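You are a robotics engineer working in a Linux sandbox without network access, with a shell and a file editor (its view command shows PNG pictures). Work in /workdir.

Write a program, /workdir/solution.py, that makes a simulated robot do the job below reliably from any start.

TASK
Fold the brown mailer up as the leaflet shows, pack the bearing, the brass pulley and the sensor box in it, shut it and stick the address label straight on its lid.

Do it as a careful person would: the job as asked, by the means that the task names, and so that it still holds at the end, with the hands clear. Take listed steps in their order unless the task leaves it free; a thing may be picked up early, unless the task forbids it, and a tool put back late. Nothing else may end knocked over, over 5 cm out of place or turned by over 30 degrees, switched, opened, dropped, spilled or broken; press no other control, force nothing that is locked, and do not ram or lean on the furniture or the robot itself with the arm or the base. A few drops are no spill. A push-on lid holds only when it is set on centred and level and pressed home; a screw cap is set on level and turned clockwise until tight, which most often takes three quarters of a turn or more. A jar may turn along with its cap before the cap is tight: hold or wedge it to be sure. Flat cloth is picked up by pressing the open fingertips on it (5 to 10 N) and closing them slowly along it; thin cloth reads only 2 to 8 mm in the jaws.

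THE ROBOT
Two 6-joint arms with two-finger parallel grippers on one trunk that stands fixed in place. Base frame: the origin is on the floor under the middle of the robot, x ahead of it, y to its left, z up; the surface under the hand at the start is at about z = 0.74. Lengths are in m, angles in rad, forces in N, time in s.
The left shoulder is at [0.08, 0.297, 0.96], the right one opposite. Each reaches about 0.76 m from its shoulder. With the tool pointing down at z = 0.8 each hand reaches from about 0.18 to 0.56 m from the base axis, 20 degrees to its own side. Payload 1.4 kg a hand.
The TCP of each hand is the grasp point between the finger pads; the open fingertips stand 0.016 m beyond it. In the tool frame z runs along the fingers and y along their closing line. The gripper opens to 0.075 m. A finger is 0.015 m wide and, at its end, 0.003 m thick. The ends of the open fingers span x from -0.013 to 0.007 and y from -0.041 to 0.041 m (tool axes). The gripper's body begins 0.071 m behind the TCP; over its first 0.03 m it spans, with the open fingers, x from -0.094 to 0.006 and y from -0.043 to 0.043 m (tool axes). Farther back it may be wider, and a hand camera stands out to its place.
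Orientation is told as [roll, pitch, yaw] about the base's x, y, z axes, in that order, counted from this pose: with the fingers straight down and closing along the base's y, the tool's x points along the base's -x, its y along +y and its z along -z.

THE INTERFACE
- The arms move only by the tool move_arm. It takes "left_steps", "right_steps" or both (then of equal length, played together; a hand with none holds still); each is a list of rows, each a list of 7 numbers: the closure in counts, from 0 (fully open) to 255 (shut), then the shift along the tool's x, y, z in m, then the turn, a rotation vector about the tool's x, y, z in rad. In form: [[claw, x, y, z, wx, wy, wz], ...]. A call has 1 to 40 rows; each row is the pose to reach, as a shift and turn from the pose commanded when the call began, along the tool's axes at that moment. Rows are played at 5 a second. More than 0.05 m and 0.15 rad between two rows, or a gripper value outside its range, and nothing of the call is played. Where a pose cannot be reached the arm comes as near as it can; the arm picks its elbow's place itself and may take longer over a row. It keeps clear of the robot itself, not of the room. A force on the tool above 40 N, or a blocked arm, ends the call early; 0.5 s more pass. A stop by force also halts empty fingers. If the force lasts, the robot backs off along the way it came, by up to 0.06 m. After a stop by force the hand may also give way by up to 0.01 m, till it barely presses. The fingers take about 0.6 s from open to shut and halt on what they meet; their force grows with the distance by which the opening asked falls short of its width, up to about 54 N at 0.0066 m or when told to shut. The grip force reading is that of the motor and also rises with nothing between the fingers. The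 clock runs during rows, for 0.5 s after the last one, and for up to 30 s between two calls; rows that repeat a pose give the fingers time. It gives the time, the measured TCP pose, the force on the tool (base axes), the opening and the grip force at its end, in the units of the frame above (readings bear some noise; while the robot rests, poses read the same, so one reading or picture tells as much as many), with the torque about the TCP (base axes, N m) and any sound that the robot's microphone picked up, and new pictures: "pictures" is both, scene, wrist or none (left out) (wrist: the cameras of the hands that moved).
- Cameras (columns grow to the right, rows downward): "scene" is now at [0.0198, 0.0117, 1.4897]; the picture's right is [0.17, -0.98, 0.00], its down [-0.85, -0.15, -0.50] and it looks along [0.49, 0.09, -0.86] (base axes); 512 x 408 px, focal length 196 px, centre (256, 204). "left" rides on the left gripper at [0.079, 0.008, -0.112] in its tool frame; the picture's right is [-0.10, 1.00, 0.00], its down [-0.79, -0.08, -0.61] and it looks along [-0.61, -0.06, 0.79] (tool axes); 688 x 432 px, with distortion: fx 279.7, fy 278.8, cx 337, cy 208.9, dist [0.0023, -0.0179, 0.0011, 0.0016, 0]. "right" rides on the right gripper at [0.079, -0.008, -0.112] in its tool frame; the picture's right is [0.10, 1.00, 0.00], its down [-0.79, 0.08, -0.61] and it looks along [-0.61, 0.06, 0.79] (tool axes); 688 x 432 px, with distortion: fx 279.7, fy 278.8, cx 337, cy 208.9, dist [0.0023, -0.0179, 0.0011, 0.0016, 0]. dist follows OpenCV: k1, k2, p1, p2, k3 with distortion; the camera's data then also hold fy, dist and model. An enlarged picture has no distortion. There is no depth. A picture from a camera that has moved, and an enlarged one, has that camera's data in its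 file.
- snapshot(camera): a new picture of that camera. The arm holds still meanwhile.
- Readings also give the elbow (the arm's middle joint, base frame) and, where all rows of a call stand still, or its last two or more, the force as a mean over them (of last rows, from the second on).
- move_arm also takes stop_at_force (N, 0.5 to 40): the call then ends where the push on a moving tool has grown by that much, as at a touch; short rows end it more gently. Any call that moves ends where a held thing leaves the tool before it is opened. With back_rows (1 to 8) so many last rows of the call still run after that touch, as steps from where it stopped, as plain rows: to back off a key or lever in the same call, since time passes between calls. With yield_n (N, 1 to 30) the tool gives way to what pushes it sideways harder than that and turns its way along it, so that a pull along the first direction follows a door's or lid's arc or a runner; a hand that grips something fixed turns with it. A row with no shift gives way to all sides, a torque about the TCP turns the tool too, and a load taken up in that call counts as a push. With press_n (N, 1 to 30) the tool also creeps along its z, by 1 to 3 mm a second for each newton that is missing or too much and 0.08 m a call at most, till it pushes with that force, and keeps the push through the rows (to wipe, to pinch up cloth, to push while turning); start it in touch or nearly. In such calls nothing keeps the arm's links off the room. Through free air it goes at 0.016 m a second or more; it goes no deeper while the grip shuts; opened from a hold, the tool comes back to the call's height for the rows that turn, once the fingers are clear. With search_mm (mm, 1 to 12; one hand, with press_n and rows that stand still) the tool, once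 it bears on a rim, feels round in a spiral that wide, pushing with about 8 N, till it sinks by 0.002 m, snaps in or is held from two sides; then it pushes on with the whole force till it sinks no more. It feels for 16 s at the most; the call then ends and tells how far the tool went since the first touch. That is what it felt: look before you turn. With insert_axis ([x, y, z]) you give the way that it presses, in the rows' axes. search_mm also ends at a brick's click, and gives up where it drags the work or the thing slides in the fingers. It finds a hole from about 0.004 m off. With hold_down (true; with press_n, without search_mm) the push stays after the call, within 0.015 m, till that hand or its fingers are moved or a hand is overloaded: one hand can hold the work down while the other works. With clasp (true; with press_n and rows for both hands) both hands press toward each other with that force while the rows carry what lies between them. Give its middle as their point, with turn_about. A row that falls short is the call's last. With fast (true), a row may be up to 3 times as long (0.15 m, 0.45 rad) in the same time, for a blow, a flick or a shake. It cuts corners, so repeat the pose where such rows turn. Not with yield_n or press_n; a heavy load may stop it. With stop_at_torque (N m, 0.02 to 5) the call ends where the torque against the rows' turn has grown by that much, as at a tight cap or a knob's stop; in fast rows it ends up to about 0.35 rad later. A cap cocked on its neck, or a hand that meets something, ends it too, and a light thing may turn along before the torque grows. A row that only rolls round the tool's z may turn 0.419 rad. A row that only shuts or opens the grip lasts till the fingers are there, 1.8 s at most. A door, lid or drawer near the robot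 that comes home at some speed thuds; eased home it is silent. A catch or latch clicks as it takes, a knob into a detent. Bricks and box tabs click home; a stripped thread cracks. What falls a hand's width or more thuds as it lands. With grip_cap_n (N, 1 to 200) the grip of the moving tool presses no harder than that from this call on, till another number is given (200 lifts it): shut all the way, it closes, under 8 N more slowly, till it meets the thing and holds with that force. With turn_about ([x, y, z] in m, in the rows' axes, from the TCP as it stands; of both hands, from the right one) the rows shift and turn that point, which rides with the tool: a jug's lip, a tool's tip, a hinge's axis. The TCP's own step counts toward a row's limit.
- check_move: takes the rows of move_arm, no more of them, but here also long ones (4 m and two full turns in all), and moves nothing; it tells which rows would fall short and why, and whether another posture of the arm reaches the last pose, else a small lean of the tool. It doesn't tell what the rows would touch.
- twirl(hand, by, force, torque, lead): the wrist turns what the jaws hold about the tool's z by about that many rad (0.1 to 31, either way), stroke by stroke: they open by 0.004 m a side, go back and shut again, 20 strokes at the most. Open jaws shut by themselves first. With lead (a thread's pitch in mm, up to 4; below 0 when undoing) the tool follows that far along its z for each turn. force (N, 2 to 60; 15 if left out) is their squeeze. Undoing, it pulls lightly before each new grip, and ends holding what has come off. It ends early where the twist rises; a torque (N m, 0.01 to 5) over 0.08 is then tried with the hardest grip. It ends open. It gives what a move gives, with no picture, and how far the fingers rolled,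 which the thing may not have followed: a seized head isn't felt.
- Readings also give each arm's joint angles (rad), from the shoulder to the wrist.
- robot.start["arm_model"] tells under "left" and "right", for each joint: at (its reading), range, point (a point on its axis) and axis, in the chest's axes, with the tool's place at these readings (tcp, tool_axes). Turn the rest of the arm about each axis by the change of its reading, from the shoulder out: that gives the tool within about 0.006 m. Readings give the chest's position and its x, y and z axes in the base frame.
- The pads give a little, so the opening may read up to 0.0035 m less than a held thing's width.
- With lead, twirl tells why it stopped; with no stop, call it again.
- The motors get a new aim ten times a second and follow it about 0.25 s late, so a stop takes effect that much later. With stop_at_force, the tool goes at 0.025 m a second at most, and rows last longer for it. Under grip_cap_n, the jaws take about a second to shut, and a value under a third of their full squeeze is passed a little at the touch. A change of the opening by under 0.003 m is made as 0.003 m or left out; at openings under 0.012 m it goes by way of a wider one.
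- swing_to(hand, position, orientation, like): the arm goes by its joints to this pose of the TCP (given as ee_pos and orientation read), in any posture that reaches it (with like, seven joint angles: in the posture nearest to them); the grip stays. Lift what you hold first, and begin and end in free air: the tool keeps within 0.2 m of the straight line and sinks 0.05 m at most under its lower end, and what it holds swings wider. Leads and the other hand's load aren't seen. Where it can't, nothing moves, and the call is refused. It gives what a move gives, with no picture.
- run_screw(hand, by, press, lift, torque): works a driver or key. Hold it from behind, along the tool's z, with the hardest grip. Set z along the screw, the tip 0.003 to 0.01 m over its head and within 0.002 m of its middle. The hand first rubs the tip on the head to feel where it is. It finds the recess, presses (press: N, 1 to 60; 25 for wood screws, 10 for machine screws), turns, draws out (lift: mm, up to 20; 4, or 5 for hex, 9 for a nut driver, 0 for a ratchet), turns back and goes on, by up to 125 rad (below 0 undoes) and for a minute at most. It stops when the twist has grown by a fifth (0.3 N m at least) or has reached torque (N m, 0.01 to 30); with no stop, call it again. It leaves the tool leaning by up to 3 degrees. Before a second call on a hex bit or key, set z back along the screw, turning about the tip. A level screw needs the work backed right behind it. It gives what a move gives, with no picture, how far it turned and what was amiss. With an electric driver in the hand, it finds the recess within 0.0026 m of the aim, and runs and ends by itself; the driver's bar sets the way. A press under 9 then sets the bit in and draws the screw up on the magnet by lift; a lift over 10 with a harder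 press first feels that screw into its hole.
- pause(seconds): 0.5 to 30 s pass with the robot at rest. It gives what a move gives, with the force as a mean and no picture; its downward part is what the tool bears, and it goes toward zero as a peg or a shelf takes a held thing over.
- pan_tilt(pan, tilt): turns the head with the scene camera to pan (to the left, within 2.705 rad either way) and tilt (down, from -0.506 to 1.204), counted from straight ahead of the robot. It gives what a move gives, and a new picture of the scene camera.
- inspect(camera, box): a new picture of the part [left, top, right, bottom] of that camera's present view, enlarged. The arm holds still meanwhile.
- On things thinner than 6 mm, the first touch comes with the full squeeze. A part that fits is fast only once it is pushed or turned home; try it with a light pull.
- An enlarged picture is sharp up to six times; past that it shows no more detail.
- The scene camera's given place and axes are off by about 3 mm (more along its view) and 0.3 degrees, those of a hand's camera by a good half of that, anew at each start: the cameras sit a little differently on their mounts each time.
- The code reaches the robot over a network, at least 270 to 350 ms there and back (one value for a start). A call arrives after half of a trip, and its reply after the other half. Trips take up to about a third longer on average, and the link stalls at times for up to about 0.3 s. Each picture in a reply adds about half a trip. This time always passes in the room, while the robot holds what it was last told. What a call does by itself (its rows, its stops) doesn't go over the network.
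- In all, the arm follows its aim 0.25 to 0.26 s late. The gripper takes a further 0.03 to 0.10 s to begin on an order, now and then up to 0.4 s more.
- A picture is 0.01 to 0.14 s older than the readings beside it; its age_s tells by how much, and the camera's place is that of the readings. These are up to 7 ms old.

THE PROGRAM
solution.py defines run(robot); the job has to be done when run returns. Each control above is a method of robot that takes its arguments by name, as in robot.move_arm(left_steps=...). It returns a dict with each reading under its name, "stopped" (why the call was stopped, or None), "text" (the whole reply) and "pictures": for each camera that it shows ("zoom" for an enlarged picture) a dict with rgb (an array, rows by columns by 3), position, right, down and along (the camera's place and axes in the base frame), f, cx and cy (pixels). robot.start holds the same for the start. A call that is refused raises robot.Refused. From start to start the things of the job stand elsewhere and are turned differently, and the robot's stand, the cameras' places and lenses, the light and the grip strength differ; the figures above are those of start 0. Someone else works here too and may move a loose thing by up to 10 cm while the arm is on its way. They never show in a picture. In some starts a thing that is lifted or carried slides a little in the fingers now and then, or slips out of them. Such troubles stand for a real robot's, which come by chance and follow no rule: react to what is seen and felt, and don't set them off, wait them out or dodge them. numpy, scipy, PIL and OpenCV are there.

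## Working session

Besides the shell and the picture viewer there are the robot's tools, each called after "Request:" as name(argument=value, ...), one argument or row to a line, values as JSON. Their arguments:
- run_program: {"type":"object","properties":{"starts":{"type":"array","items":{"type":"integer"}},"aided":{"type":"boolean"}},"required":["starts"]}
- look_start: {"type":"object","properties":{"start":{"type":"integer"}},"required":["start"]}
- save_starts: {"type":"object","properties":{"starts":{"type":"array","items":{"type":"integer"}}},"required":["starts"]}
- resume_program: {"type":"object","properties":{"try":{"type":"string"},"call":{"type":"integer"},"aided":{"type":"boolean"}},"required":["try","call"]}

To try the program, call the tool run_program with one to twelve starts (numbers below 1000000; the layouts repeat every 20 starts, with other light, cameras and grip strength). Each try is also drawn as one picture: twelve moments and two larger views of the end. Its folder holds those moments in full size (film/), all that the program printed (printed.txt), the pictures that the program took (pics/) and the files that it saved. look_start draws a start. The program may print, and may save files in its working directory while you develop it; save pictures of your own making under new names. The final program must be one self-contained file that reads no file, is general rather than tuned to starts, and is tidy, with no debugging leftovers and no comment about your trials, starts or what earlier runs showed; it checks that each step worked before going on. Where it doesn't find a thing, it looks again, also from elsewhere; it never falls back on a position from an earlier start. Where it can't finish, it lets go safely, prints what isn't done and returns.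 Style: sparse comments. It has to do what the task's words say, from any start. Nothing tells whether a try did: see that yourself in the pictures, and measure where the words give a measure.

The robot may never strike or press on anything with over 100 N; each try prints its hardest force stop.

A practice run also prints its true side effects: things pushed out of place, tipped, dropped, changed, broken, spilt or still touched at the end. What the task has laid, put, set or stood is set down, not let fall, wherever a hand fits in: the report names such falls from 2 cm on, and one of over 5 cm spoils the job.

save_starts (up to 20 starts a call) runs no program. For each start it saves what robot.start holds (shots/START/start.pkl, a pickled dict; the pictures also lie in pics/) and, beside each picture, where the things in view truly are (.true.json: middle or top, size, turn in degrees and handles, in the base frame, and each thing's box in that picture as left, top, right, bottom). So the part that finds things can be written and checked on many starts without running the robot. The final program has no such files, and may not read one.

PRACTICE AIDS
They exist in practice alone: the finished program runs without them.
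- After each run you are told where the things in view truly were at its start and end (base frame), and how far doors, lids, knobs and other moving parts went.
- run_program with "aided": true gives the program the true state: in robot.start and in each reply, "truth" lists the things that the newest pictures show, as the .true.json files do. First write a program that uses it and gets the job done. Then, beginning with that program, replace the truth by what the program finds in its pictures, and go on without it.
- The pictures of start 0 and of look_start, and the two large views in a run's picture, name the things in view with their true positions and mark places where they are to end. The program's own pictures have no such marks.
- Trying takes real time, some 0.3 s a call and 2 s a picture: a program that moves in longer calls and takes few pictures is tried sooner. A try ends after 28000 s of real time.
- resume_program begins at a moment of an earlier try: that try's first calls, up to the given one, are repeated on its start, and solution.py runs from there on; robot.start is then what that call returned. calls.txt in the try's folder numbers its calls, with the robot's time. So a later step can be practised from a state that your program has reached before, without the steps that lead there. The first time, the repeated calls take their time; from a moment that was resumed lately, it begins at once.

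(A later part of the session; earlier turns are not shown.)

```bash
cd /workdir && cat src/b_see.py
```

```text
# ---------------------------------------------------------------- cameras

class View:
    """A picture and the camera that took it."""

    def __init__(self, picture, card=None):
        self.rgb = np.asarray(picture['rgb'])
        self.at = np.array(picture['position'], float)
        self.R = Rotation.from_matrix(np.column_stack([picture[k] for k in ('right', 'down', 'along')])).as_matrix()
        self.f = np.array([picture['f'], picture.get('fy') or picture['f']])
        self.c = np.array([picture['cx'], picture['cy']]) - 0.5
        self.dist = picture.get('dist')
        self.size = np.array(self.rgb.shape[1::-1])
        im = cv2.GaussianBlur(self.rgb.astype(np.float32), (0, 0), 0.7)
        self.warmth = (im[..., 0] - im[..., 2]) / (im[..., 0] + im[..., 2] + 40)
        self.brown = np.clip(8 * (self.warmth + 0.15 - (card or np.percentile(self.warmth, 96))), -1, 1)

    def pixel(self, P, at=None, R=None):
        v = (P - (self.at if at is None else at)) @ (self.R if R is None else R)
        z = np.maximum(v[..., 2], 1e-3)
        x, y = v[..., 0] / z, v[..., 1] / z
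        if self.dist is not None:
            k1, k2, p1, p2, k3 = self.dist
            r = np.minimum(x * x + y * y, 2.6)
            g = 1 + r * (k1 + r * (k2 + r * k3))
            x, y = x * g + 2 * p1 * x * y + p2 * (r + 2 * x * x), y * g + p1 * (r + 2 * y * y) + 2 * p2 * x * y
        return np.stack([x, y], -1) * self.f + self.c

    def inside(self, q, margin=0):
        return ((q > margin) & (q < self.size - 1 - margin)).all(-1)

    def plan(self, image, centre, half, step):
        """The image as if seen from straight above, at the height of `centre`; rows run along x."""
        return sample(image, self.pixel(centre + grid(half, step)))

    def cast(self, P, z=TABLE):
        """Where the sight lines through these points meet a level plane."""
        return self.at + (P - self.at) * ((z - self.at[2]) / (P[..., 2:] - self.at[2]))


class Eye:
    """The head camera, turned to the table."""

    def __init__(self, robot):
        self.robot = robot
        picture = robot.pan_tilt(pan=0, tilt=1.1)['pictures']['scene']
        self.card = np.percentile(View(picture).warmth, 99.3)
        self.wide = View(picture, self.card)

    def zoom(self, centre, radius):
        q, size = self.wide.pixel(centre + radius * np.array([X, -X, Y, -Y])), self.wide.size
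        half = size * np.clip((np.ptp(q, axis=0) / size).max(), 1 / 6, 1) / 2
        mid = np.clip((q.min(0) + q.max(0)) / 2, half, size - half)
        return View(self.robot.inspect(camera='scene', box=[round(k) for k in (*mid - half, *mid + half)])['pictures']['zoom'], self.card)


def grid(half, step):
    k = np.arange(-round(half / step), round(half / step) + 1) * step
    return k[:, None, None] * X + k[:, None] * Y


def best_match(image, template, yaws, step, method):
    """The score, shift from the image's middle and yaw at which the template fits best."""
    found = []
    for yaw in yaws:
        score = cv2.matchTemplate(image, template(yaw).astype(np.float32), method)
        k = np.unravel_index(score.argmax(), score.shape)
        found.append((score[k], np.r_[k - (np.array(score.shape) - 1) / 2, 0] * step, yaw))
    return max(found, key=lambda f: f[0])


def sample(image, q):
    m = np.clip(q, -1e4, 1e4).astype(np.float32).reshape(len(q), -1, 2)
    return cv2.remap(image, m, None, cv2.INTER_LINEAR).reshape(q.shape[:-1] + image.shape[2:])


def seek_edges(view, q, n, reach):
    """Where card gives way to background along each normal."""
    d = np.arange(-reach - 2, reach + 2.01, 0.5)
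    s = sample(view.brown, q[:, None] + n[:, None] * d[None, :, None])
    sharp = np.maximum(s[:, 2:-6] - s[:, 6:-2], 0)
    k = (s[:, :-8] - s[:, 8:] + sharp).argmax(1)
    i, d = np.arange(len(k)), d[4:-4]
    found = (s[i, k] > 0.15) & (s[i, k + 8] < -0.15) & view.inside(q, reach + 3)
    w = sharp ** 2 * (abs(d[None] - d[k][:, None]) <= 2)
    return q + n * ((w * d).sum(1) / (w.sum(1) + 1e-9))[:, None], found


def robust_step(f, x, prior, scale):
    r = f(x)
    J = np.stack([(f(x + e * 1e-5) - r) / 1e-5 for e in np.eye(len(x))], 1)
    w = 1 / (1 + (r / scale) ** 2)
    H = J.T @ (J * w[:, None]) + np.diag(prior)
    return x - np.linalg.solve(H, J.T @ (w * r)), r, H


# ---------------------------------------------------------------- finding the mailer

CARD = 2.6 * MM
PANELS = {  # the panel it hangs on, the hinge's axis and place, and the outline, in mm on the flat blank
    'base': (None, X, 0, [(88.3, -51.5), (88.3, 51.5)]),
    'front': ('base', -X, 51.5, [(0, -95), (7.5, -98.5), (11.5, -105.7), (86, -105.7), (86, -51.5)]),
    'back': ('base', X, 51.5, [(86, 51.5), (86, 104.5)]),
    'lid': ('back', X, 104.5, [(78.5, 104.5), (78.5, 204.5)]),
    'flap': ('lid', X, 204.5, [(73, 204.5), (73, 231), (71.2, 239.5), (65.7, 247.4), (58, 251.7), (50, 253.2)]),
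    'front ear': ('front', -Y, 85, [(85, -103.6), (107.5, -102.3), (133.3, -87.5), (133.3, -59.5), (129.5, -55.2), (85, -55.2)]),
    'back ear': ('back', -Y, 85, [(85, 55.2), (129.5, 55.2), (133.3, 59.5), (133.3, 87.5), (107.5, 102), (85, 103.3)]),
    'wing': ('lid', -Y, 77, [(77, 107.5), (80.5, 107.5), (92.8, 112.9), (100.8, 119.5), (110.5, 131.5), (122, 150.9), (122, 183), (77, 199.7)]),
    'outer': ('base', -Y, 88.3, [(88.3, -53.6), (141.5, -53.6), (141.5, 53.6), (88.3, 53.6)]),
    'top': ('outer', -Y, 141.5, [(141.5, -49.5), (148, -49.2), (148, 49.2), (141.5, 49.5)]),
    'inner': ('top', -Y, 148, [(148, -49.2), (200.5, -46.2), (200.5, 46.2), (148, 49.2)])}


class Box:
    """A place on the table. For the mailer, u runs to its right and v toward its lid, from the middle of its base."""

    def __init__(self, centre, yaw):
        self.centre, self.yaw = np.array([centre[0], centre[1], TABLE]), yaw
        self.R = rot(Z * yaw)
        self.u, self.v = self.R[:, 0], self.R[:, 1]

    def at(self, u, v, z=0.0):
        return self.centre + self.R @ np.array([u, v, z]) * MM


def outlines(box, folds, eye=None):
    """The corners of each panel's half, on the face turned to the eye. Folds are in degrees, by panel or by hand and panel."""
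    shapes = []
    for h in HANDS:
        M, poses = box.R * [-SIDE[h], 1, 1], {None: (np.eye(3), 0 * Z)}
        for name, (parent, axis, place, corners) in PANELS.items():
            R, p = poses[parent]
            hinge, turn = place * np.cross(Z, axis), rot(axis * folds.get(f'{h} {name}', folds.get(name, 0)) * DEG)
            R, p = poses[name] = R @ turn, p + R @ (hinge - turn @ hinge)
            if axis[0]:
                corners = corners + [(0, corners[-1][1]), (0, corners[0][1])]
            P = box.centre + (np.array(corners) @ R.T[:2] + p + 1.3 * Z) @ M.T * MM
            face = M @ R[:, 2]
            shapes.append(P if eye is None else P + 1.1 * MM * face * np.sign((eye - P[0]) @ face))
    return shapes


def corners_on(P, centre, half, step):
    return np.round(((P - centre)[:, 1::-1] / step + round(half / step)) * 16).astype(np.int32)


def shadow(view, shapes, centre, half, step):
    """The part of the table round `centre` that the shapes hide from the camera."""
    mask = np.zeros((2 * round(half / step) + 1,) * 2, np.uint8)
    for P in shapes:
        cv2.fillPoly(mask, [corners_on(view.cast(P), centre, half, step)], 1, shift=4)
    return mask


class Rim:
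    """Points on those edges of the mailer that a camera sees against the background."""

    def __init__(self, view, box, folds):
        shapes = outlines(box, folds, view.at)
        a, b = self.ends(shapes)
        length = np.linalg.norm(b - a, axis=1)
        counts = np.where(length > 0.009, length // 0.005, 0).astype(int)
        self.edge = np.repeat(np.arange(len(a)), counts)
        self.share = np.concatenate([0.5 + (1 - 0.005 / d) * ((np.arange(n) + 0.5) / n - 0.5) for d, n in zip(length, counts) if n])[:, None]
        P = self.points(shapes)
        ahead = P + ((b - a) / (length[:, None] + 1e-9))[self.edge] * MM
        flat, across = view.cast(P), units(np.cross(view.cast(ahead) - view.cast(P), Z))
        mask = shadow(view, shapes, box.centre, 0.5, MM).astype(np.float32)
        side = sum(sample(mask, (flat - box.centre + k * across)[:, 1::-1] / MM + 500) * -np.sign(k) for k in (-0.004, -0.002, 0.002, 0.004))
        q = view.pixel(P)
        n = units((view.pixel(ahead) - q)[:, ::-1] * [1, -1])
        n *= np.sign(side * (n * (view.pixel(flat + across * MM) - q)).sum(1))[:, None]
        keep = (abs(side) > 1.8) & view.inside(q, 6)
        self.edge, self.share, self.normal = self.edge[keep], self.share[keep], n[keep]

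    def ends(self, shapes):
        return np.vstack(shapes), np.vstack([np.roll(s, -1, 0) for s in shapes])

    def points(self, shapes):
        a, b = self.ends(shapes)
        return a[self.edge] + (b - a)[self.edge] * self.share


def search_mailer(view, guess, folds, reach, turn):
    """The place near the guess where the brown patch has the mailer's shape."""
    step, half = 0.004, 0.28

    def template(yaw):
        mask = shadow(view, outlines(Box(guess.centre, yaw), folds), guess.centre, half, step)
        return 2.0 * mask - cv2.dilate(mask, np.ones((9, 9))) - 0.7 * cv2.erode(mask, np.ones((9, 9)))

    image = view.plan(view.brown, guess.centre, half + reach, step)
    _, shift, yaw = best_match(image, template, guess.yaw + np.arange(-turn, turn + 1, 3) * DEG, step, cv2.TM_CCORR)
    return Box(guess.centre + shift, wrap(yaw))


def scan_folds(view, box, folds, free):
    """The angles of the free folds that match the brown patch best; in doubt they stay as they were expected."""
    def match(name, angle):
        mask = np.zeros(view.brown.shape, np.uint8)
        for P in outlines(box, {**folds, name: angle}):
            cv2.fillPoly(mask, [np.round(view.pixel(P) * 16).astype(np.int32)], 1, shift=4)
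        return (view.brown * mask).sum() - 3 * abs(angle - folds.get(name, 0))

    for name in free:
        folds = {**folds, name: max(range(0, 111, 3), key=lambda angle: match(name, angle))}
    return folds


def fit_mailer(view, box, folds, free=()):
    """Fits the place and the free folds to the edges seen; also gives the share of the edges that were found."""
    def state(x):
        return Box(box.centre[:2] + x[:2], box.yaw + x[2]), {**folds, **{k: folds.get(k, 0) + a / DEG for k, a in zip(free, x[3:])}}

    x = np.zeros(3 + len(free))
    for reach in (12, 10, 8, 6, 4, 3, 3):
        rim = Rim(view, *state(x))

        def pixels(x):
            return view.pixel(rim.points(outlines(*state(x), view.at)))

        seen, ok = seek_edges(view, pixels(x), rim.normal, reach)
        if ok.sum() < 15:
            return box, folds, 0.0
        for _ in range(2):
            x, r, _ = robust_step(lambda x: ((pixels(x) - seen) * rim.normal).sum(1)[ok], x, [1e4, 1e4, 300] + [60] * len(free), reach / 4)
    return *state(x), (abs(r) < 1.5).sum() / len(ok)


def place_camera(view, box, span):
    """A hand camera's true place, from the outline of the flat blank."""
    shapes = outlines(box, {}, view.at)
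    rim, view = Rim(view, box, {}), copy.copy(view)
    P = rim.points(shapes)
    if len(P) < 25:
        return None

    def match(R):
        q = view.pixel(P, R=R)
        return (sample(view.brown, q - 5 * rim.normal) - sample(view.brown, q + 5 * rim.normal)).sum()

    turns = np.arange(-span, span + 0.1)
    at, R = view.at, max((view.R @ rot(np.array([a, b, c]) * DEG) for a in turns for b in turns for c in (-3, 0, 3)), key=match)
    x = np.zeros(6)
    for reach in (12, 10, 8, 6, 4, 3, 3):
        view.at, view.R = at + x[:3], rot(x[3:]) @ R
        rim = Rim(view, box, {})
        P = rim.points(shapes)
        seen, ok = seek_edges(view, view.pixel(P), rim.normal, reach)
        if ok.sum() < 25:
            return None
        for _ in range(3):
            x, r, H = robust_step(lambda x: ((view.pixel(P, at + x[:3], rot(x[3:]) @ R) - seen) * rim.normal).sum(1)[ok],
                                  x, [1e3] * 3 + [10] * 3, reach / 5)
    return (at + x[:3], rot(x[3:]) @ R, np.linalg.inv(H)) if np.median(abs(r)) < 0.5 else None


class Calibration:
    """Fits both arms' joint errors, their cameras' seats and the head camera's offset to the places found for the hand cameras."""
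    SPREAD = np.array(([0.05] * 6 + [0.0015] * 3 + [0.003] * 3) * 2 + [0.005, 0.005, 0.002])

    def __init__(self, arms):
        self.arms, self.shots, self.x = arms, [], np.zeros(27)

    def camera(self, h, q, place, axes, x):
        own = x[12 * HANDS.index(h):]
        p, R = forward(h, q + own[:6])[:2]
        return p + R @ (place + own[6:9]) + x[24:], R @ rot(own[9:12]) @ axes

    def mount(self, h, view):
        p, R = self.arms.read(h)
        return h, self.arms.joints(h), R.T @ (view.at - p), R.T @ view.R

    def correct(self, h, view):
        view.at, view.R = self.camera(*self.mount(h, view), self.x)
        return view

    def count(self, h):
        return sum(shot[0][0] == h for shot in self.shots)

    def add(self, h, view, box):
        mount = self.mount(h, view)
        fit = place_camera(self.correct(h, view), box, 3 if self.count(h) > 1 else 7)
        if fit is None:
            return
        spread = fit[2] * 0.1 + np.diag([0.001 ** 2] * 3 + [0.0035 ** 2] * 3)
        self.shots.append((mount, fit[0], fit[1], np.linalg.cholesky(np.linalg.inv(spread)).T))

        def miss(x):
            out = [x / self.SPREAD]
            for m, at, R, weight in self.shots:
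                p, Q = self.camera(*m, x)
                out.append(weight @ np.r_[p - at, rotvec(Q @ R.T)])
            return np.concatenate(out)

        self.x = least_squares(miss, self.x, loss='soft_l1', f_scale=2.0, x_scale=self.SPREAD).x
        self.arms.offset, self.arms.shift = {'left': self.x[:6], 'right': self.x[12:18]}, self.x[24:]


# ---------------------------------------------------------------- finding the other things

BLUE, WHITE, GREY, DARK, BRASS, BROWN = np.array([(85, 105, 150), (235, 235, 235), (95, 100, 105), (25, 25, 30), (240, 215, 95), (215, 175, 125)])
PRINT = [(WHITE, 26, 39, 0, 0, 0, 0, 0), (WHITE * 0.6, 18, 5.5, 0, 0, 29.5, 0, 0), (WHITE * 0.8, 22, 3, 0, 0, 17, 0, 0), (WHITE * 0.7, 18, 6, 0, 0, -23, 0, 0)]
LOOKS = {  # the top's height, half the pattern's width, and its patches: colour, half sizes, rounding, middle, depths (mm)
    'bearing': (18, 30, [((DARK + BLUE) / 2, 0, 0, 23.2, 0, 0, 0, 18), (WHITE, 0, 0, 23.2, 0, 0, 0, 0), (GREY, 0, 0, 19, 0, 0, 0, 0),
                         (WHITE, 0, 0, 13.2, 0, 0, 0, 0), (DARK, 0, 0, 9.6, 0, 0, 0, 0)]),
    'pulley': (26, 30, [(BRASS * 0.6, 0, 0, 21, 0, 0, 8, 26), (BRASS, 0, 0, 21, 0, 0, 8, 8), (BRASS * 0.7, 0, 0, 12, 0, 0, 0, 8),
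                        (BRASS, 0, 0, 12, 0, 0, 0, 0), (DARK, 0, 0, 4.8, 0, 0, 0, 0)]),
    'sensor box': (26, 48, [(GREY * 1.2, 39, 22, 0, 0, 0, 0, 26), (WHITE, 39, 22, 0, 0, 0, 0, 0), (BLUE * 1.1, 39, 9, 0, 0, 13, 0, 0),
                            ((BLUE + WHITE) / 2, 33, 5.5, 0, 0, 13, 0, 0), (WHITE * 0.7, 18, 4, 0, -14, -13, 0, 0)]),
    'label': (75, 58, [((GREY + DARK) / 2, 59, 53, 0, 0, 47, 0, 75), (GREY, 59, 53, 0, 0, 47, 0, 0), (WHITE * 0.8, 50, 4, 0, 0, -12, 0, 0), *PRINT]),
    'stuck label': (54, 46, [(BROWN, 70, 70, 0, 0, 0, 0, 0), *PRINT])}
LEAFLET = 0.19


def spot(view, name, centre, reach, step, yaws, packed=False):
    """How well, where and at what yaw the thing's pattern fits best within this reach of the centre."""
    top, half, patches = LOOKS[name]
    centre = np.r_[centre[:2], TABLE + top * MM + CARD * packed]
    slant = (view.at - centre) / (view.at - centre)[2]
    ring = np.array([heading(a) for a in (np.arange(24) + 0.5) * 15 * DEG])

    def template(yaw):
        image = np.full(grid(half * MM, step).shape, BROWN * 0.7 if packed else BLUE, np.uint8).repeat(3, 0).repeat(3, 1)
        for colour, a, b, radius, u, v, *depths in patches:
            P = (ring * radius + np.sign(ring) * (a, b, 0) + (u, v, 0)) @ rot(Z * yaw).T
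            corners = corners_on(np.vstack([P + depth * slant for depth in depths]) * MM, 0, len(image) // 2 * step / 3, step / 3)
            cv2.fillConvexPoly(image, cv2.convexHull(corners), colour.tolist(), shift=4)
        return cv2.GaussianBlur(image, (0, 0), 1.5)[1::3, 1::3]

    image = view.plan(view.rgb.astype(np.float32), centre, half * MM + reach, step)
    score, shift, yaw = best_match(image, template, yaws, step, cv2.TM_CCOEFF_NORMED)
    return score, Box(centre + shift, wrap(yaw))


def find_leaflet(view):
    """The middle of the leaflet's foot, with v pointing behind it."""
    step, half, centre = 0.004, 0.24, np.array([0.68, 0, TABLE])

    def template(yaw):
        u, v, _ = np.moveaxis(grid(half, step) @ rot(Z * yaw), -1, 0)
        paper = (abs(u) < LEAFLET) & (v > 0) & (v < 0.03)
        frame = (abs(u) < LEAFLET + 0.03) & (abs(v) < 0.03) & ~paper
        return paper / paper.sum() - frame / frame.sum()

    rgb = view.rgb.astype(np.float32)
    image = view.plan(np.minimum(rgb[..., 0], rgb[..., 2]) - abs(rgb[..., 0] - rgb[..., 2]), centre, half + 0.25, step)
    _, shift, yaw = best_match(image, template, np.arange(-120, -59, 2) * DEG, step, cv2.TM_CCORR)
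    return Box(centre + shift, yaw)


def table_edge(view, start, way):
    """How far from the start the blue table top can be seen to reach that way."""
    k = np.arange(0, 0.35, 0.002)
    P = start + k[:, None, None] * way + np.arange(-0.15, 0.15, 0.005)[:, None] * np.cross(Z, way) * (1 + 2 * abs(way[0]))
    blue = np.percentile(-sample(view.warmth, view.pixel(P)), 70, axis=1)
    return start + way * k[np.flatnonzero(blue < 0.6 * np.median(blue[:30])).min(initial=len(k) - 1)]
```

```bash
cd /workdir && ./lg 088 '!!|FAILED|Trace|Error' | cut -c1-260
```

```text
## 088_start60
FAILED the sensor box cannot be picked up
## 088_start61
!! 3 of 6 ['left : row 5 (row 5: the arm would meet the other arm; short by 0.008 m and 0.105 rad)']
!! -1 of 8 ['left : row 1 (row 1: the arm would meet the other arm; short by 0.009 m and 0.035 rad)']
!! stopped in row 6 (right hand): the held thing left the tool; the commanded pose is now the 5 of 7 []
## 088_start62
!! stopped in row 4 (right hand): the held thing left the tool; the commanded pose is now the 3 of 8 []
!! 2 of 6 ['left : row 4 (row 4: the arm would meet the other arm; short by 0.006 m and 0.087 rad)']
!! -1 of 8 ['left : row 1 (row 1: the arm would meet the other arm; short by 0.018 m and 0.052 rad)']
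## 088_start63
!! stopped in row 4 (right hand): the held thing left the tool; the commanded pose is now the 3 of 8 []
!! 2 of 6 ['left : row 4 (row 4: the arm would meet the other arm; short by 0.007 m and 0.105 rad)']
!! -1 of 8 ['left : row 1 (row 1: the arm would meet the other arm; short by 0.018 m and 0.052 rad)']
!! 8 of 13 ['rightn: row 10 (row 10: the arm would meet the other arm; short by 0.016 m and 0.035 rad)']
!! -1 of 3 ['rightn: row 1 (row 1: the arm would meet the other arm; short by 0.026 m and 0.052 rad)']
!! -1 of 25 ['rightn: row 1 (row 1: the arm would meet the other arm; short by 0.003 m and 0.0 rad)']
!! 0 of 20 ['left : row 2 (row 2: the arm would meet the other arm; short by 0.024 m and 0.14 rad)']
!! 1 of 33 ['rightn: row 3 (row 3: the arm would meet the other arm; short by 0.008 m and 0.017 rad)']
## 088_start64
FAILED the pulley cannot be found
## 088_start65
!! stopped in row 4 (right hand): the held thing left the tool; the commanded pose is now the 3 of 8 []
!! stopped in row 7 (right hand): the held thing left the tool; the commanded pose is now the 6 of 9 []
FAILED a side wall does not latch
## 088_start66
!! 2 of 6 ['left : row 4 (row 4: the arm would meet the other arm; short by 0.004 m and 0.052 rad)']
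## 088_start67
FAILED the pulley cannot be found
## 088_start69
!! stopped in row 5 (right hand): the held thing left the tool; the commanded pose is now the 4 of 8 []
!! 3 of 6 ['left : row 5 (row 5: the arm would meet the other arm; short by 0.007 m and 0.105 rad)']
!! -1 of 8 ['left : row 1 (row 1: the arm would meet the other arm; short by 0.013 m and 0.052 rad)']
!! stopped in row 6 (right hand): the held thing left the tool; the commanded pose is now the 5 of 7 []
!! 13 of 18 ['rightn: row 15 (row 15: the arm would meet the other arm; short by 0.028 m and 0.035 rad)']
!! -1 of 3 ['rightn: row 1 (row 1: the arm would meet the other arm; short by 0.032 m and 0.035 rad)']
!! -1 of 1 ['rightn: row 1 (row 1: the arm would meet the other arm; short by 0.012 m and 0.035 rad)']
!! -1 of 1 ['rightn: row 1 (row 1: the arm would meet the other arm; short by 0.009 m and 0.035 rad)']
!! -1 of 27 ['rightn: row 1 (row 1: the arm would meet the other arm; short by 0.011 m and 0.035 rad)']
!! 0 of 20 ['left : row 2 (row 2: the arm would meet the other arm; short by 0.024 m and 0.14 rad)']
!! -1 of 34 ['rightn: row 1 (row 1: the arm would meet the other arm; short by 0.01 m and 0.035 rad)']
## 088_start71
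!! stopped in row 11 (left hand): the force on the tool passed its limit at 40 N (the reading 10 of 15 []
!! stopped in row 4 (right hand): the held thing left the tool; the commanded pose is now the 3 of 8 []
!! 2 of 6 ['left : row 4 (row 4: the arm would meet the other arm; short by 0.006 m and 0.07 rad)']
!! -1 of 8 ['left : row 1 (row 1: the arm would meet the other arm; short by 0.018 m and 0.052 rad)']
!! stopped in row 7 (right hand): the held thing left the tool; the commanded pose is now the 6 of 7 []
!! 14 of 18 ['rightn: row 16 (row 16: the arm would meet the other arm; short by 0.012 m and 0.035 rad)']
!! 0 of 3 ['rightn: row 2 (row 2: the arm would meet the other arm; short by 0.026 m and 0.052 rad)']
!! -1 of 18 ['rightn: row 1 (row 1: the arm would meet the other arm; short by 0.005 m and 0.017 rad)']
!! -1 of 20 ['left : row 1 (row 1: the arm would meet the other arm; short by 0.003 m and 0.017 rad)']
!! -1 of 25 ['rightn: row 1 (row 1: the arm would meet the other arm; short by 0.005 m and 0.0 rad)']
## 088_start73
!! 19 of 22 ["left : row 21 (row 21: the arm would meet the robot's body; short by 0.008 m and 0.0 rad)"]
!! stopped in row 4 (right hand): the force on the tool passed its limit at 40 N (the reading 3 of 18 []
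!! stopped in row 5 (right hand): the held thing left the tool; the commanded pose is now the 4 of 8 []
!! 2 of 6 ['left : row 4 (row 4: the arm would meet the other arm; short by 0.006 m and 0.105 rad)']
!! -1 of 8 ['left : row 1 (row 1: the arm would meet the other arm; short by 0.017 m and 0.052 rad)']
!! -1 of 9 ['left : row 1 (row 1: the arm would meet the other arm; short by 0.009 m and 0.035 rad)']
## 088_start76
!! stopped in row 7 (left hand): the held thing left the tool; the commanded pose is now the 6 of 10 []
!! 5 of 15 ["rightn: row 7 (row 7: the arm would meet the robot's body; short by 0.005 m and 0.0 rad)"]
!! 5 of 15 ["rightn: row 7 (row 7: the arm would meet the robot's body; short by 0.007 m and 0.0 rad)"]
!! 4 of 15 ["rightn: row 6 (row 6: the arm would meet the robot's body; short by 0.004 m and 0.0 rad)"]
!! -1 of 12 ["rightn: row 1 (row 1: the arm would meet the robot's body; short by 0.021 m and 0.035 rad)"]
!! stopped in row 5 (left hand): the force on the tool passed its limit at 40 N (the readings 4 of 10 []
FAILED the front wall does not stay up
```

```bash
cd /workdir && ./lg 088 'top bent|light|dragged|rolled:|rolled back|hard' | grep -v unrolled | cut -c1-200 | sed -E 's/ (bw|fw|rw|lw|tf|lid|rfe|lfe|rbe|lbe|lww|rww)=-?[0-9.]+//g'
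```

```text
## 088_start60
## 088_start61
123 [368] top bent: r(75 -28 39) e(5 -1 -1) g70 F(-1 1 -1) rlw=-3.2 rwt=2.7
129 [384] top bent: r(81 -28 42) e(11 -1 2) g70 F(2 0 2) riw=26 rlw=-3.2 rwt=101
136 [404] light: r(80 -22 15) e(-5 -2 -4) g16 F(0 0 0) riw=95 row=89 rwt=76
138 [408] dragged: r(83 -25 7) e(-2 -5 -12) g9 F(-3 0 0) riw=109 row=90 rwt=71
140 [411] rolled: r(89 -30 12) e(-8 -10 -8) g20 F(3 -1 9) CLICK low=2.5 riw=99 row=90 rwt=81
163 [471] top bent: l(79 -25 39) e(9 2 -3) g70 F(2 0 2) liw=28 lwt=108 riw=106 row=90 rwt=74
170 [490] light: l(77 -18 21) e(-8 2 -3) g23 F(-3 1 2) liw=63 low=89 lwt=97 riw=106 row=90 rwt=74
172 [494] dragged: l(75 -20 17) e(-10 0 -6) g24 F(2 -2 0) liw=64 low=89 lwt=96 riw=106 row=90 rwt=74
174 [497] rolled: l(86 -22 18) e(-8 -2 -6) g14 F(4 -3 10) liw=103 low=90 lwt=77 riw=106 row=90 rwt=74
176 [500] rolled back: l(86 -22 18) e(-8 -2 -6) g14 F(1 -1 8) liw=103 low=90 lwt=78 riw=106 row=90 rwt=74
178 [503] hard: l(87 -22 17) e(-6 -2 -7) g12 F(2 -3 14) CLICK liw=98 low=90 lwt=82 riw=105 row=90 rwt=76
## 088_start62
137 [400] top bent: r(80 -26 39) e(10 1 0) g70 F(2 -2 1) riw=43 rlw=2.3 rwt=92
144 [419] light: r(84 -17 16) e(-1 3 -2) g9 F(-1 1 1) riw=110 rlw=2.3 row=90 rwt=70
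146 [423] dragged: r(86 -21 6) e(1 -1 -13) g9 F(-4 3 -5) riw=101 row=90 rwt=79
148 [425] rolled: r(92 -27 12) e(-5 -7 -7) g21 F(5 -2 9) low=2.5 riw=102 row=90 rwt=78
151 [431] rolled back: r(87 -28 5) e(2 -8 -14) g9 F(-1 1 3) riw=104 row=90 rwt=76
153 [434] hard: r(90 -30 13) e(-2 -10 -6) g12 F(6 -4 15) CLICK low=3.0 riw=101 row=91 rwt=80
177 [495] top bent: l(77 -25 42) e(7 2 2) g70 F(2 -1 2) liw=26 low=2.3 lwt=108 riw=104 row=90 rwt=77
184 [514] light: l(78 -19 21) e(-7 1 1) g22 F(-3 0 2) liw=62 low=89 lwt=98 riw=103 row=90 rwt=77
186 [518] dragged: l(78 -20 19) e(-7 0 -2) g22 F(1 -2 0) liw=63 low=89 lwt=97 riw=103 row=90 rwt=77
188 [521] rolled: l(86 -22 18) e(-5 -2 -3) g13 F(0 -2 7) liw=103 low=90 lwt=77 riw=103 row=90 rwt=77
190 [522] rolled back: l(86 -22 18) e(-5 -2 -3) g12 F(-2 2 8) liw=103 low=90 lwt=78 riw=103 row=90 rwt=77
192 [526] hard: l(87 -22 19) e(-5 -2 -2) g12 F(5 -4 15) CLICK liw=99 low=90 lwt=82 riw=103 row=90 rwt=77
## 088_start63
100 [312] top bent: r(73 -28 37) e(3 -1 -4) g70 F(2 -2 0) riw=2.4 rlw=-2.0 rwt=3.2
106 [328] top bent: r(78 -27 41) e(8 0 0) g70 F(2 0 2) riw=27 rlw=-2.0 rwt=106
113 [347] light: r(81 -19 17) e(-4 1 -3) g14 F(-1 1 2) riw=99 row=89 rwt=74
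115 [352] dragged: r(84 -23 7) e(-1 -3 -13) g9 F(2 -2 0) riw=109 row=90 rwt=71
117 [354] rolled: r(89 -27 16) e(-8 -7 -5) g20 F(2 0 8) low=2.8 riw=103 row=90 rwt=77
120 [360] rolled back: r(85 -25 5) e(0 -5 -15) g9 F(-1 0 1) riw=106 row=90 rwt=75
122 [363] hard: r(87 -28 13) e(-6 -8 -8) g12 F(7 -6 14) CLICK low=3.1 riw=100 row=91 rwt=80
146 [426] top bent: l(76 -26 42) e(5 1 1) g71 F(3 -2 1) liw=28 lwt=107 riw=105 row=90 rwt=75
153 [445] light: l(76 -19 23) e(-9 1 2) g21 F(-3 0 3) liw=62 low=89 lwt=98 riw=104 row=90 rwt=76
155 [450] dragged: l(74 -21 21) e(-11 -1 0) g21 F(1 -1 0) liw=62 low=89 lwt=98 riw=104 row=90 rwt=76
157 [452] rolled: l(76 -23 21) e(-15 -3 -1) g23 F(1 -1 11) liw=69 low=91 lwt=91 riw=104 row=90 rwt=76
159 [454] rolled back: l(76 -23 21) e(-15 -3 -1) g23 F(1 -1 10) liw=69 low=91 lwt=91 riw=104 row=90 rwt=76
161 [458] hard: l(84 -23 20) e(-8 -3 -2) g12 F(4 -5 14) CLICK liw=96 low=90 lwt=84 riw=104 row=90 rwt=76
## 088_start64
## 088_start65
148 [421] top bent: r(69 -25 40) e(-1 2 0) g70 F(1 -1 1) riw=124 rlw=-2.3 rwt=21
155 [440] light: r(76 -16 13) e(-9 4 -6) g24 F(-2 2 0) riw=128 row=90 rwt=31
157 [444] dragged: r(80 -23 6) e(-5 -3 -14) g15 F(-2 4 -4) riw=124 row=90 rwt=49
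159 [447] rolled: r(90 -27 9) e(-7 -7 -11) g22 F(4 -3 8) riw=122 row=90 rwt=58
162 [452] rolled back: r(85 -28 5) e(0 -8 -14) g9 F(-1 1 2) riw=120 row=90 rwt=60
164 [456] hard: r(88 -28 12) e(-4 -8 -7) g12 F(7 -3 14) low=2.9 riw=116 row=90 rwt=63
167 [461] hard back: r(85 -33 5) e(0 -13 -15) g9 F(1 0 1) riw=119 row=90 rwt=61
169 [464] dragged again: r(84 -31 6) e(-1 -11 -13) g9 F(-3 4 -4) riw=119 row=90 rwt=61
## 088_start66
130 [382] top bent: r(79 -28 41) e(8 -1 0) g71 F(2 -1 2) riw=25 rlw=4.6 rwt=110
137 [401] light: r(85 -20 22) e(0 0 0) g9 F(0 -1 2) riw=110 row=90 rwt=70
139 [405] dragged: r(85 -20 18) e(0 0 -4) g9 F(3 -3 1) riw=106 row=90 rwt=74
141 [408] rolled: r(91 -23 19) e(-6 -3 -4) g22 F(-3 2 10) CLICK riw=100 row=90 rwt=81
164 [469] top bent: l(82 -24 40) e(12 3 -2) g70 F(3 -1 1) liw=25 lwt=105 riw=101 row=90 rwt=79
171 [489] light: l(76 -21 19) e(-9 -1 -2) g23 F(-2 -1 2) liw=63 low=89 lwt=97 riw=101 row=90 rwt=80
173 [493] dragged: l(74 -21 14) e(-11 -1 -7) g24 F(-1 0 0) liw=65 low=89 lwt=96 riw=101 row=90 rwt=80
175 [495] rolled: l(86 -25 11) e(-5 -5 -10) g14 F(-2 0 6) CLICK liw=101 low=90 lwt=80 riw=100 row=90 rwt=80
## 088_start67
## 088_start69
126 [384] top bent: r(79 -31 44) e(9 -4 -1) g70 F(4 -3 2) riw=25 row=3.7 rwt=112
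133 [403] light: r(82 -22 24) e(-3 -2 -1) g15 F(0 0 1) riw=98 row=89 rwt=74
135 [408] dragged: r(84 -25 13) e(-1 -5 -12) g9 F(-2 2 0) riw=110 row=90 rwt=70
137 [410] rolled: r(90 -28 23) e(-7 -8 -3) g20 F(7 -2 12) low=2.9 riw=104 row=90 rwt=76
140 [416] rolled back: r(87 -28 11) e(2 -8 -14) g9 F(-2 2 1) riw=104 row=90 rwt=77
142 [419] hard: r(90 -28 20) e(-2 -8 -5) g12 F(5 -4 14) CLICK low=3.1 riw=100 row=91 rwt=80
166 [483] top bent: l(78 -28 39) e(7 0 -1) g70 F(3 -2 1) liw=25 low=5 lwt=114 riw=102 row=90 rwt=79
173 [501] light: l(77 -21 21) e(-8 -1 1) g22 F(-1 2 2) liw=61 low=89 lwt=98 riw=101 row=90 rwt=80
175 [505] dragged: l(77 -21 18) e(-8 -1 -2) g23 F(-1 -1 1) liw=62 low=89 lwt=98 riw=101 row=90 rwt=80
177 [508] rolled: l(84 -24 17) e(-10 -4 -4) g15 F(4 -3 8) liw=102 low=90 lwt=78 riw=100 row=90 rwt=80
179 [510] rolled back: l(85 -24 15) e(-9 -4 -5) g14 F(2 -2 8) liw=101 low=90 lwt=79 riw=100 row=90 rwt=80
181 [514] hard: l(84 -27 14) e(-8 -7 -6) g11 F(4 -2 13) CLICK liw=97 low=90 lwt=84 riw=100 row=90 rwt=81
## 088_start71
126 [380] top bent: r(79 -28 42) e(9 -1 1) g70 F(2 0 2) riw=30 rlw=5 rwt=103
133 [400] light: r(84 -20 21) e(-1 0 0) g9 F(-1 1 2) riw=111 rlw=5 row=90 rwt=69
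135 [404] dragged: r(83 -20 21) e(-2 0 0) g8 F(0 -1 6) riw=111 rlw=5 row=90 rwt=69
137 [407] rolled: r(89 -25 18) e(-8 -5 -4) g20 F(1 0 10) riw=102 rlw=5 row=90 rwt=78
140 [412] rolled back: r(85 -31 5) e(0 -11 -16) g9 F(1 -2 1) riw=103 row=90 rwt=78
142 [416] hard: r(88 -33 12) e(-4 -13 -9) g11 F(7 -5 14) CLICK low=3.1 riw=99 row=90 rwt=82
166 [478] top bent: l(77 -27 41) e(7 0 1) g70 F(3 -3 3) liw=26 lwt=109 riw=101 row=90 rwt=79
173 [497] light: l(75 -20 20) e(-10 0 -1) g23 F(-2 -1 1) liw=62 low=89 lwt=98 riw=101 row=90 rwt=80
175 [502] dragged: l(74 -21 17) e(-11 -1 -3) g23 F(-2 2 0) liw=62 low=89 lwt=98 riw=101 row=90 rwt=80
177 [505] rolled: l(84 -24 16) e(-7 -4 -5) g12 F(1 -2 7) liw=103 low=90 lwt=77 riw=101 row=90 rwt=80
179 [507] rolled back: l(84 -24 16) e(-7 -4 -5) g12 F(0 0 7) liw=103 low=90 lwt=77 riw=101 row=90 rwt=80
181 [511] hard: l(83 -25 18) e(-10 -5 -3) g12 F(4 -4 14) CLICK liw=97 low=90 lwt=84 riw=100 row=90 rwt=80
## 088_start73
121 [374] top bent: r(79 -26 42) e(9 1 -1) g70 F(2 0 2) riw=30 rlw=3.4 rwt=106
129 [395] light: r(82 -19 24) e(-3 1 1) g12 F(-1 2 4) riw=106 rlw=3.3 row=90 rwt=70
131 [399] dragged: r(84 -18 24) e(-1 2 1) g8 F(2 -2 1) riw=111 rlw=3.3 row=90 rwt=70
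133 [401] rolled: r(88 -20 23) e(-9 0 0) g20 F(5 -2 11) riw=103 rlw=3.3 row=90 rwt=78
136 [407] rolled back: r(86 -26 8) e(1 -6 -14) g9 F(0 0 3) riw=102 row=90 rwt=79
138 [410] hard: r(88 -26 18) e(-4 -6 -5) g12 F(9 -5 15) CLICK low=3.1 riw=98 row=91 rwt=82
162 [472] top bent: l(76 -26 41) e(6 1 1) g70 F(3 1 1) liw=24 low=2.8 lwt=111 riw=101 row=90 rwt=79
169 [491] light: l(77 -20 20) e(-8 0 1) g22 F(-2 1 2) liw=61 low=89 lwt=98 riw=101 row=90 rwt=80
171 [495] dragged: l(76 -20 17) e(-9 0 -2) g22 F(0 -2 0) liw=62 low=89 lwt=98 riw=101 row=90 rwt=80
173 [498] rolled: l(78 -25 17) e(-13 -5 -3) g20 F(0 0 10) liw=85 low=90 lwt=80 riw=101 row=90 rwt=80
175 [500] rolled back: l(79 -24 17) e(-12 -4 -3) g17 F(-2 -1 8) liw=96 low=90 lwt=74 riw=101 row=90 rwt=80
177 [503] hard: l(84 -24 17) e(-8 -4 -2) g10 F(5 -5 14) liw=107 low=90 lwt=74 riw=101 row=90 rwt=80
179 [505] hard back: l(85 -23 15) e(-8 -3 -4) g12 F(1 -1 9) liw=102 low=90 lwt=78 riw=101 row=90 rwt=80
181 [510] dragged again: l(82 -21 9) e(-3 -1 -10) g10 F(-1 1 -4) CLICK liw=99 low=90 lwt=81 riw=100 row=90 rwt=80
## 088_start76
```

```bash
cd /workdir && ./lg 088_start63 '' | sed -n '/== side1/,$p' | cut -c1-210 | sed -E 's/ (rlw|rfe|lfe|rbe|lbe|riw|liw|row|low|rwt|lwt)=-?[0-9.]+//g' | grep -vE 'dragged|rolled|light|hard|edge|ear over|ear free|side up|top '
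```

```text
== side1: call 124 sim 366 real 892
126 look (408 91 -90) seen 0.64 err(3 5 -0.3) back=89 lid=-2 | fw=88
129 look (405 -9 -90) seen 0.64 err(3 5 -0.3) back=89 lid=-1 | bw=88 fw=88
== swap: call 130 sim 383 real 927
142 look (404 -10 -90) seen 0.71 err(2 5 -0.2) back=90 lid=-2 left wing=-1 | bw=88 fw=89
== ears2: call 143 sim 415 real 1007
149 look (404 -11 -89) seen 0.61 err(2 5 0.0) left top=43 | bw=89 fw=89
!! 2 of 6 ['left : row 4 (row 4: the arm would meet the other arm; short by 0.007 m and 0.105 rad)']
!! -1 of 8 ['left : row 1 (row 1: the arm would meet the other arm; short by 0.018 m and 0.052 rad)']
== side2: call 163 sim 461 real 1141
169 look (397 11 -90) seen 0.99 err(3 6 -0.1) back=90 lid=-1 left outer=89 right outer=89 |
== set: call 170 sim 478 real 1177
174 bearing 0.90 (549 314) err(1 7) tilt 0 space 23 grip [ 0. 42. 0. 0.08]
179 [494] shut: l(303 159 6) e(1 -1 -2) g46 F(-1 -1 1)
181 [496] lifted: l(303 158 43) e(2 -1 -1) g46 F(-1 3 -3)
182 [499] beside: l(211 -4 46) e(-4 1 1) g46 F(-1 3 -3)
185 [504] over: l(-17 13 76) e(-1 0 -1) g46 F(1 -1 -2)
188 [509] there: l(-34 33 22) e(1 -1 0) g46 F(1 -2 -1)
189 [511] down: l(-37 35 13) e(-2 2 7) g46 F(1 -1 2)
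192 look (402 4 -87) seen 1.00 err(3 6 -0.1) lid=-3 | 
193 bearing 0.57 (428 -28) err(2 5) tilt 0 at [33. 25.]
== bearing: call 194 sim 523 real 1247
197 pulley 0.58 (428 381) err(1 5) tilt 0 space 52 grip [ 0. 23. 0. 0.08]
202 [537] shut: l(373 46 4) e(-2 -1 -2) g40 F(0 1 0)
204 [540] lifted: l(374 47 42) e(-1 0 -1) g40 F(0 0 -3)
205 [542] beside: l(215 -32 45) e(0 1 2) g40 F(0 2 -2)
208 [548] over: l(4 -14 76) e(0 0 1) g40 F(0 0 -2)
211 [553] there: l(-35 -17 20) e(0 -1 -1) g40 F(3 -1 0)
212 [555] down: l(-37 -15 11) e(-2 0 7) g40 F(1 -1 3)
215 look (402 4 -87) seen 0.97 err(3 6 -0.1) lid=-3 | 
216 pulley 0.59 (386 -33) err(2 5) tilt 0 at [ 36. -17.]
== pulley: call 217 sim 567 real 1322
219 sensor box 0.84 (531 431) err(3 5 0) tilt 0 space 41 grip [89. 36. 0. 0.08]
223 [581] shut: l(423 149 11) e(-1 -2 -3) g44 F(0 1 0)
225 [584] lifted: l(422 152 51) e(-1 1 1) g44 F(1 8 -1)
226 [588] beside: l(216 -14 52) e(1 0 1) g44 F(2 -1 -1)
228 [592] over: l(27 3 83) e(0 -1 0) g44 F(2 -1 -1)
232 [597] there: l(29 5 28) e(2 0 -1) g44 F(-1 0 -1)
233 [599] down: l(27 7 17) e(0 1 5) g44 F(-1 -2 2)
236 look (402 4 -87) seen 0.98 err(3 6 -0.1) lid=-3 | 
237 sensor box 0.71 (403 31) err(3 6 0) tilt 0 at [-27. 3.]
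== sensor: call 238 sim 611 real 1396
240 [624] lid held: l(59 55 107) e(3 2 -2) g2 F(0 3 7)
241 [628] wing over: r(52 50 108) e(0 -3 0) g54 F(2 -5 0) l(58 52 107) e(2 -1 -2) g2 F(0 2 7)
243 [634] wing free: r(166 -21 108) e(1 -1 -2) g0 F(1 0 -1) l(58 53 107) e(2 0 -2) g2 F(0 2 7)
244 look (402 5 -90) seen 0.89 err(2 5 -0.1) right wing=84 | bw=90
245 [642] flap pinched: l(59 50 107) e(2 0 -2) g2 F(-1 1 6) r(-9 51 164) e(1 1 0) g2 F(1 -1 8)
247 [647] wing over: l(53 53 110) e(1 0 1) g54 F(2 0 1) r(-9 51 164) e(1 0 0) g2 F(1 -2 9)
248 [650] wing squeezed: l(54 48 105) e(2 -4 -4) g5 F(0 -1 8) r(-9 51 164) e(1 1 0) g2 F(0 -1 8) bw=90 llw=172
== wings: call 250 sim 652 real 1511
255 [659] flap 22 r 36 give -1 force 7.0: r(-11 66 186) e(-1 1 -3) g54 F(-2 12 3) l(55 49 105) e(3 -2 -4) g5 F(1 -7 6)
256 [661] flap 39 r 34 give -0 force 7.1: r(-11 58 180) e(-1 -2 -5) g54 F(-1 6 3) l(55 49 105) e(3 -2 -4) g5 F(0 -7 7)
257 [662] flap 62 r 33 give 0 force 6.6: r(-11 49 168) e(-1 -4 -7) g54 F(-1 5 4) l(55 49 105) e(3 -3 -4) g5 F(0 -7 7)
258 [664] flap 81 r 29 give 1 force 5.4: r(-11 49 158) e(-1 2 -4) g54 F(-1 4 5) l(54 48 105) e(2 -3 -4) g5 F(0 -3 6)
259 [665] flap 95 r 26 give 2 force 4.7: r(-10 51 151) e(0 6 0) g54 F(0 2 5) l(53 48 105) e(1 -4 -4) g5 F(1 -2 7)
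260 [667] flap 117 r 37 give 3 force 4.7: r(-7 44 137) e(3 -1 -6) g55 F(-1 2 2) l(54 48 105) e(2 -4 -4) g5 F(0 0 8)
261 [669] flap held: r(-7 39 133) e(3 1 -1) g26 F(1 0 0) l(54 47 105) e(2 -5 -4) g5 F(0 -1 8) bw=90 llw=172 tf=136
== flap: call 263 sim 670 real 1565
264 [677] flap squeezed: r(-7 39 133) e(3 1 -1) g26 F(1 0 1)
265 [680] lowered: r(-8 -22 87) e(2 -1 -6) g26 F(-1 -1 4)
266 [682] entered: r(-9 -33 64) e(1 0 -5) g27 F(-1 0 1) fw=90 llw=141 lid=76 tf=125
270 [687] home: r(-3 -58 50) e(7 -3 2) g56 F(5 -4 19) fw=89 llw=103 lid=92 tf=88
272 [691] off: r(-8 -53 145) e(2 3 -5) g56 F(-1 -2 -3)
274 look (402 6 -90) seen 0.98 err(3 5 -0.1) | llw=103
275 look (402 3 -89) seen 0.81 err(3 2 -0.0) lid=86 |
== shut: call 275 sim 698 real 1642
277 look (449 16 -92) seen 0.92 err(3 5 -0.0) |
== shove: call 278 sim 710 real 1660
278 [711] slope 20 room 6:
283 [720] at label: r(262 65 75) e(0 0 0) g28 F(-2 2 0)
286 [727] label up: r(253 49 135) e(2 1 0) g0 F(-1 1 -1)
== label: call 286 sim 727 real 1689
!! 8 of 13 ['rightn: row 10 (row 10: the arm would meet the other arm; short by 0.016 m and 0.035 rad)']
!! -1 of 3 ['rightn: row 1 (row 1: the arm would meet the other arm; short by 0.026 m and 0.052 rad)']
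!! -1 of 25 ['rightn: row 1 (row 1: the arm would meet the other arm; short by 0.003 m and 0.0 rad)']
292 [735] label down: r(84 14 144) e(-2 0 -1) g0 F(-5 2 -1)
!! 0 of 20 ['left : row 2 (row 2: the arm would meet the other arm; short by 0.024 m and 0.14 rad)']
!! 1 of 33 ['rightn: row 3 (row 3: the arm would meet the other arm; short by 0.008 m and 0.017 rad)']
294 [739] label free: r(82 12 138) e(2 1 0) g2 F(1 0 0) l(167 -17 113) e(2 3 2) g0 F(0 -1 0)
== lay: call 299 sim 747 real 1734
305 look (449 16 -92) seen 0.94 err(3 5 0.2) | 
306 stuck label 0.25 (423 64) err(177 529 179) tilt 90 at [-46. -27.] askew 90.8
== rub: call 307 sim 779 real 1805
```

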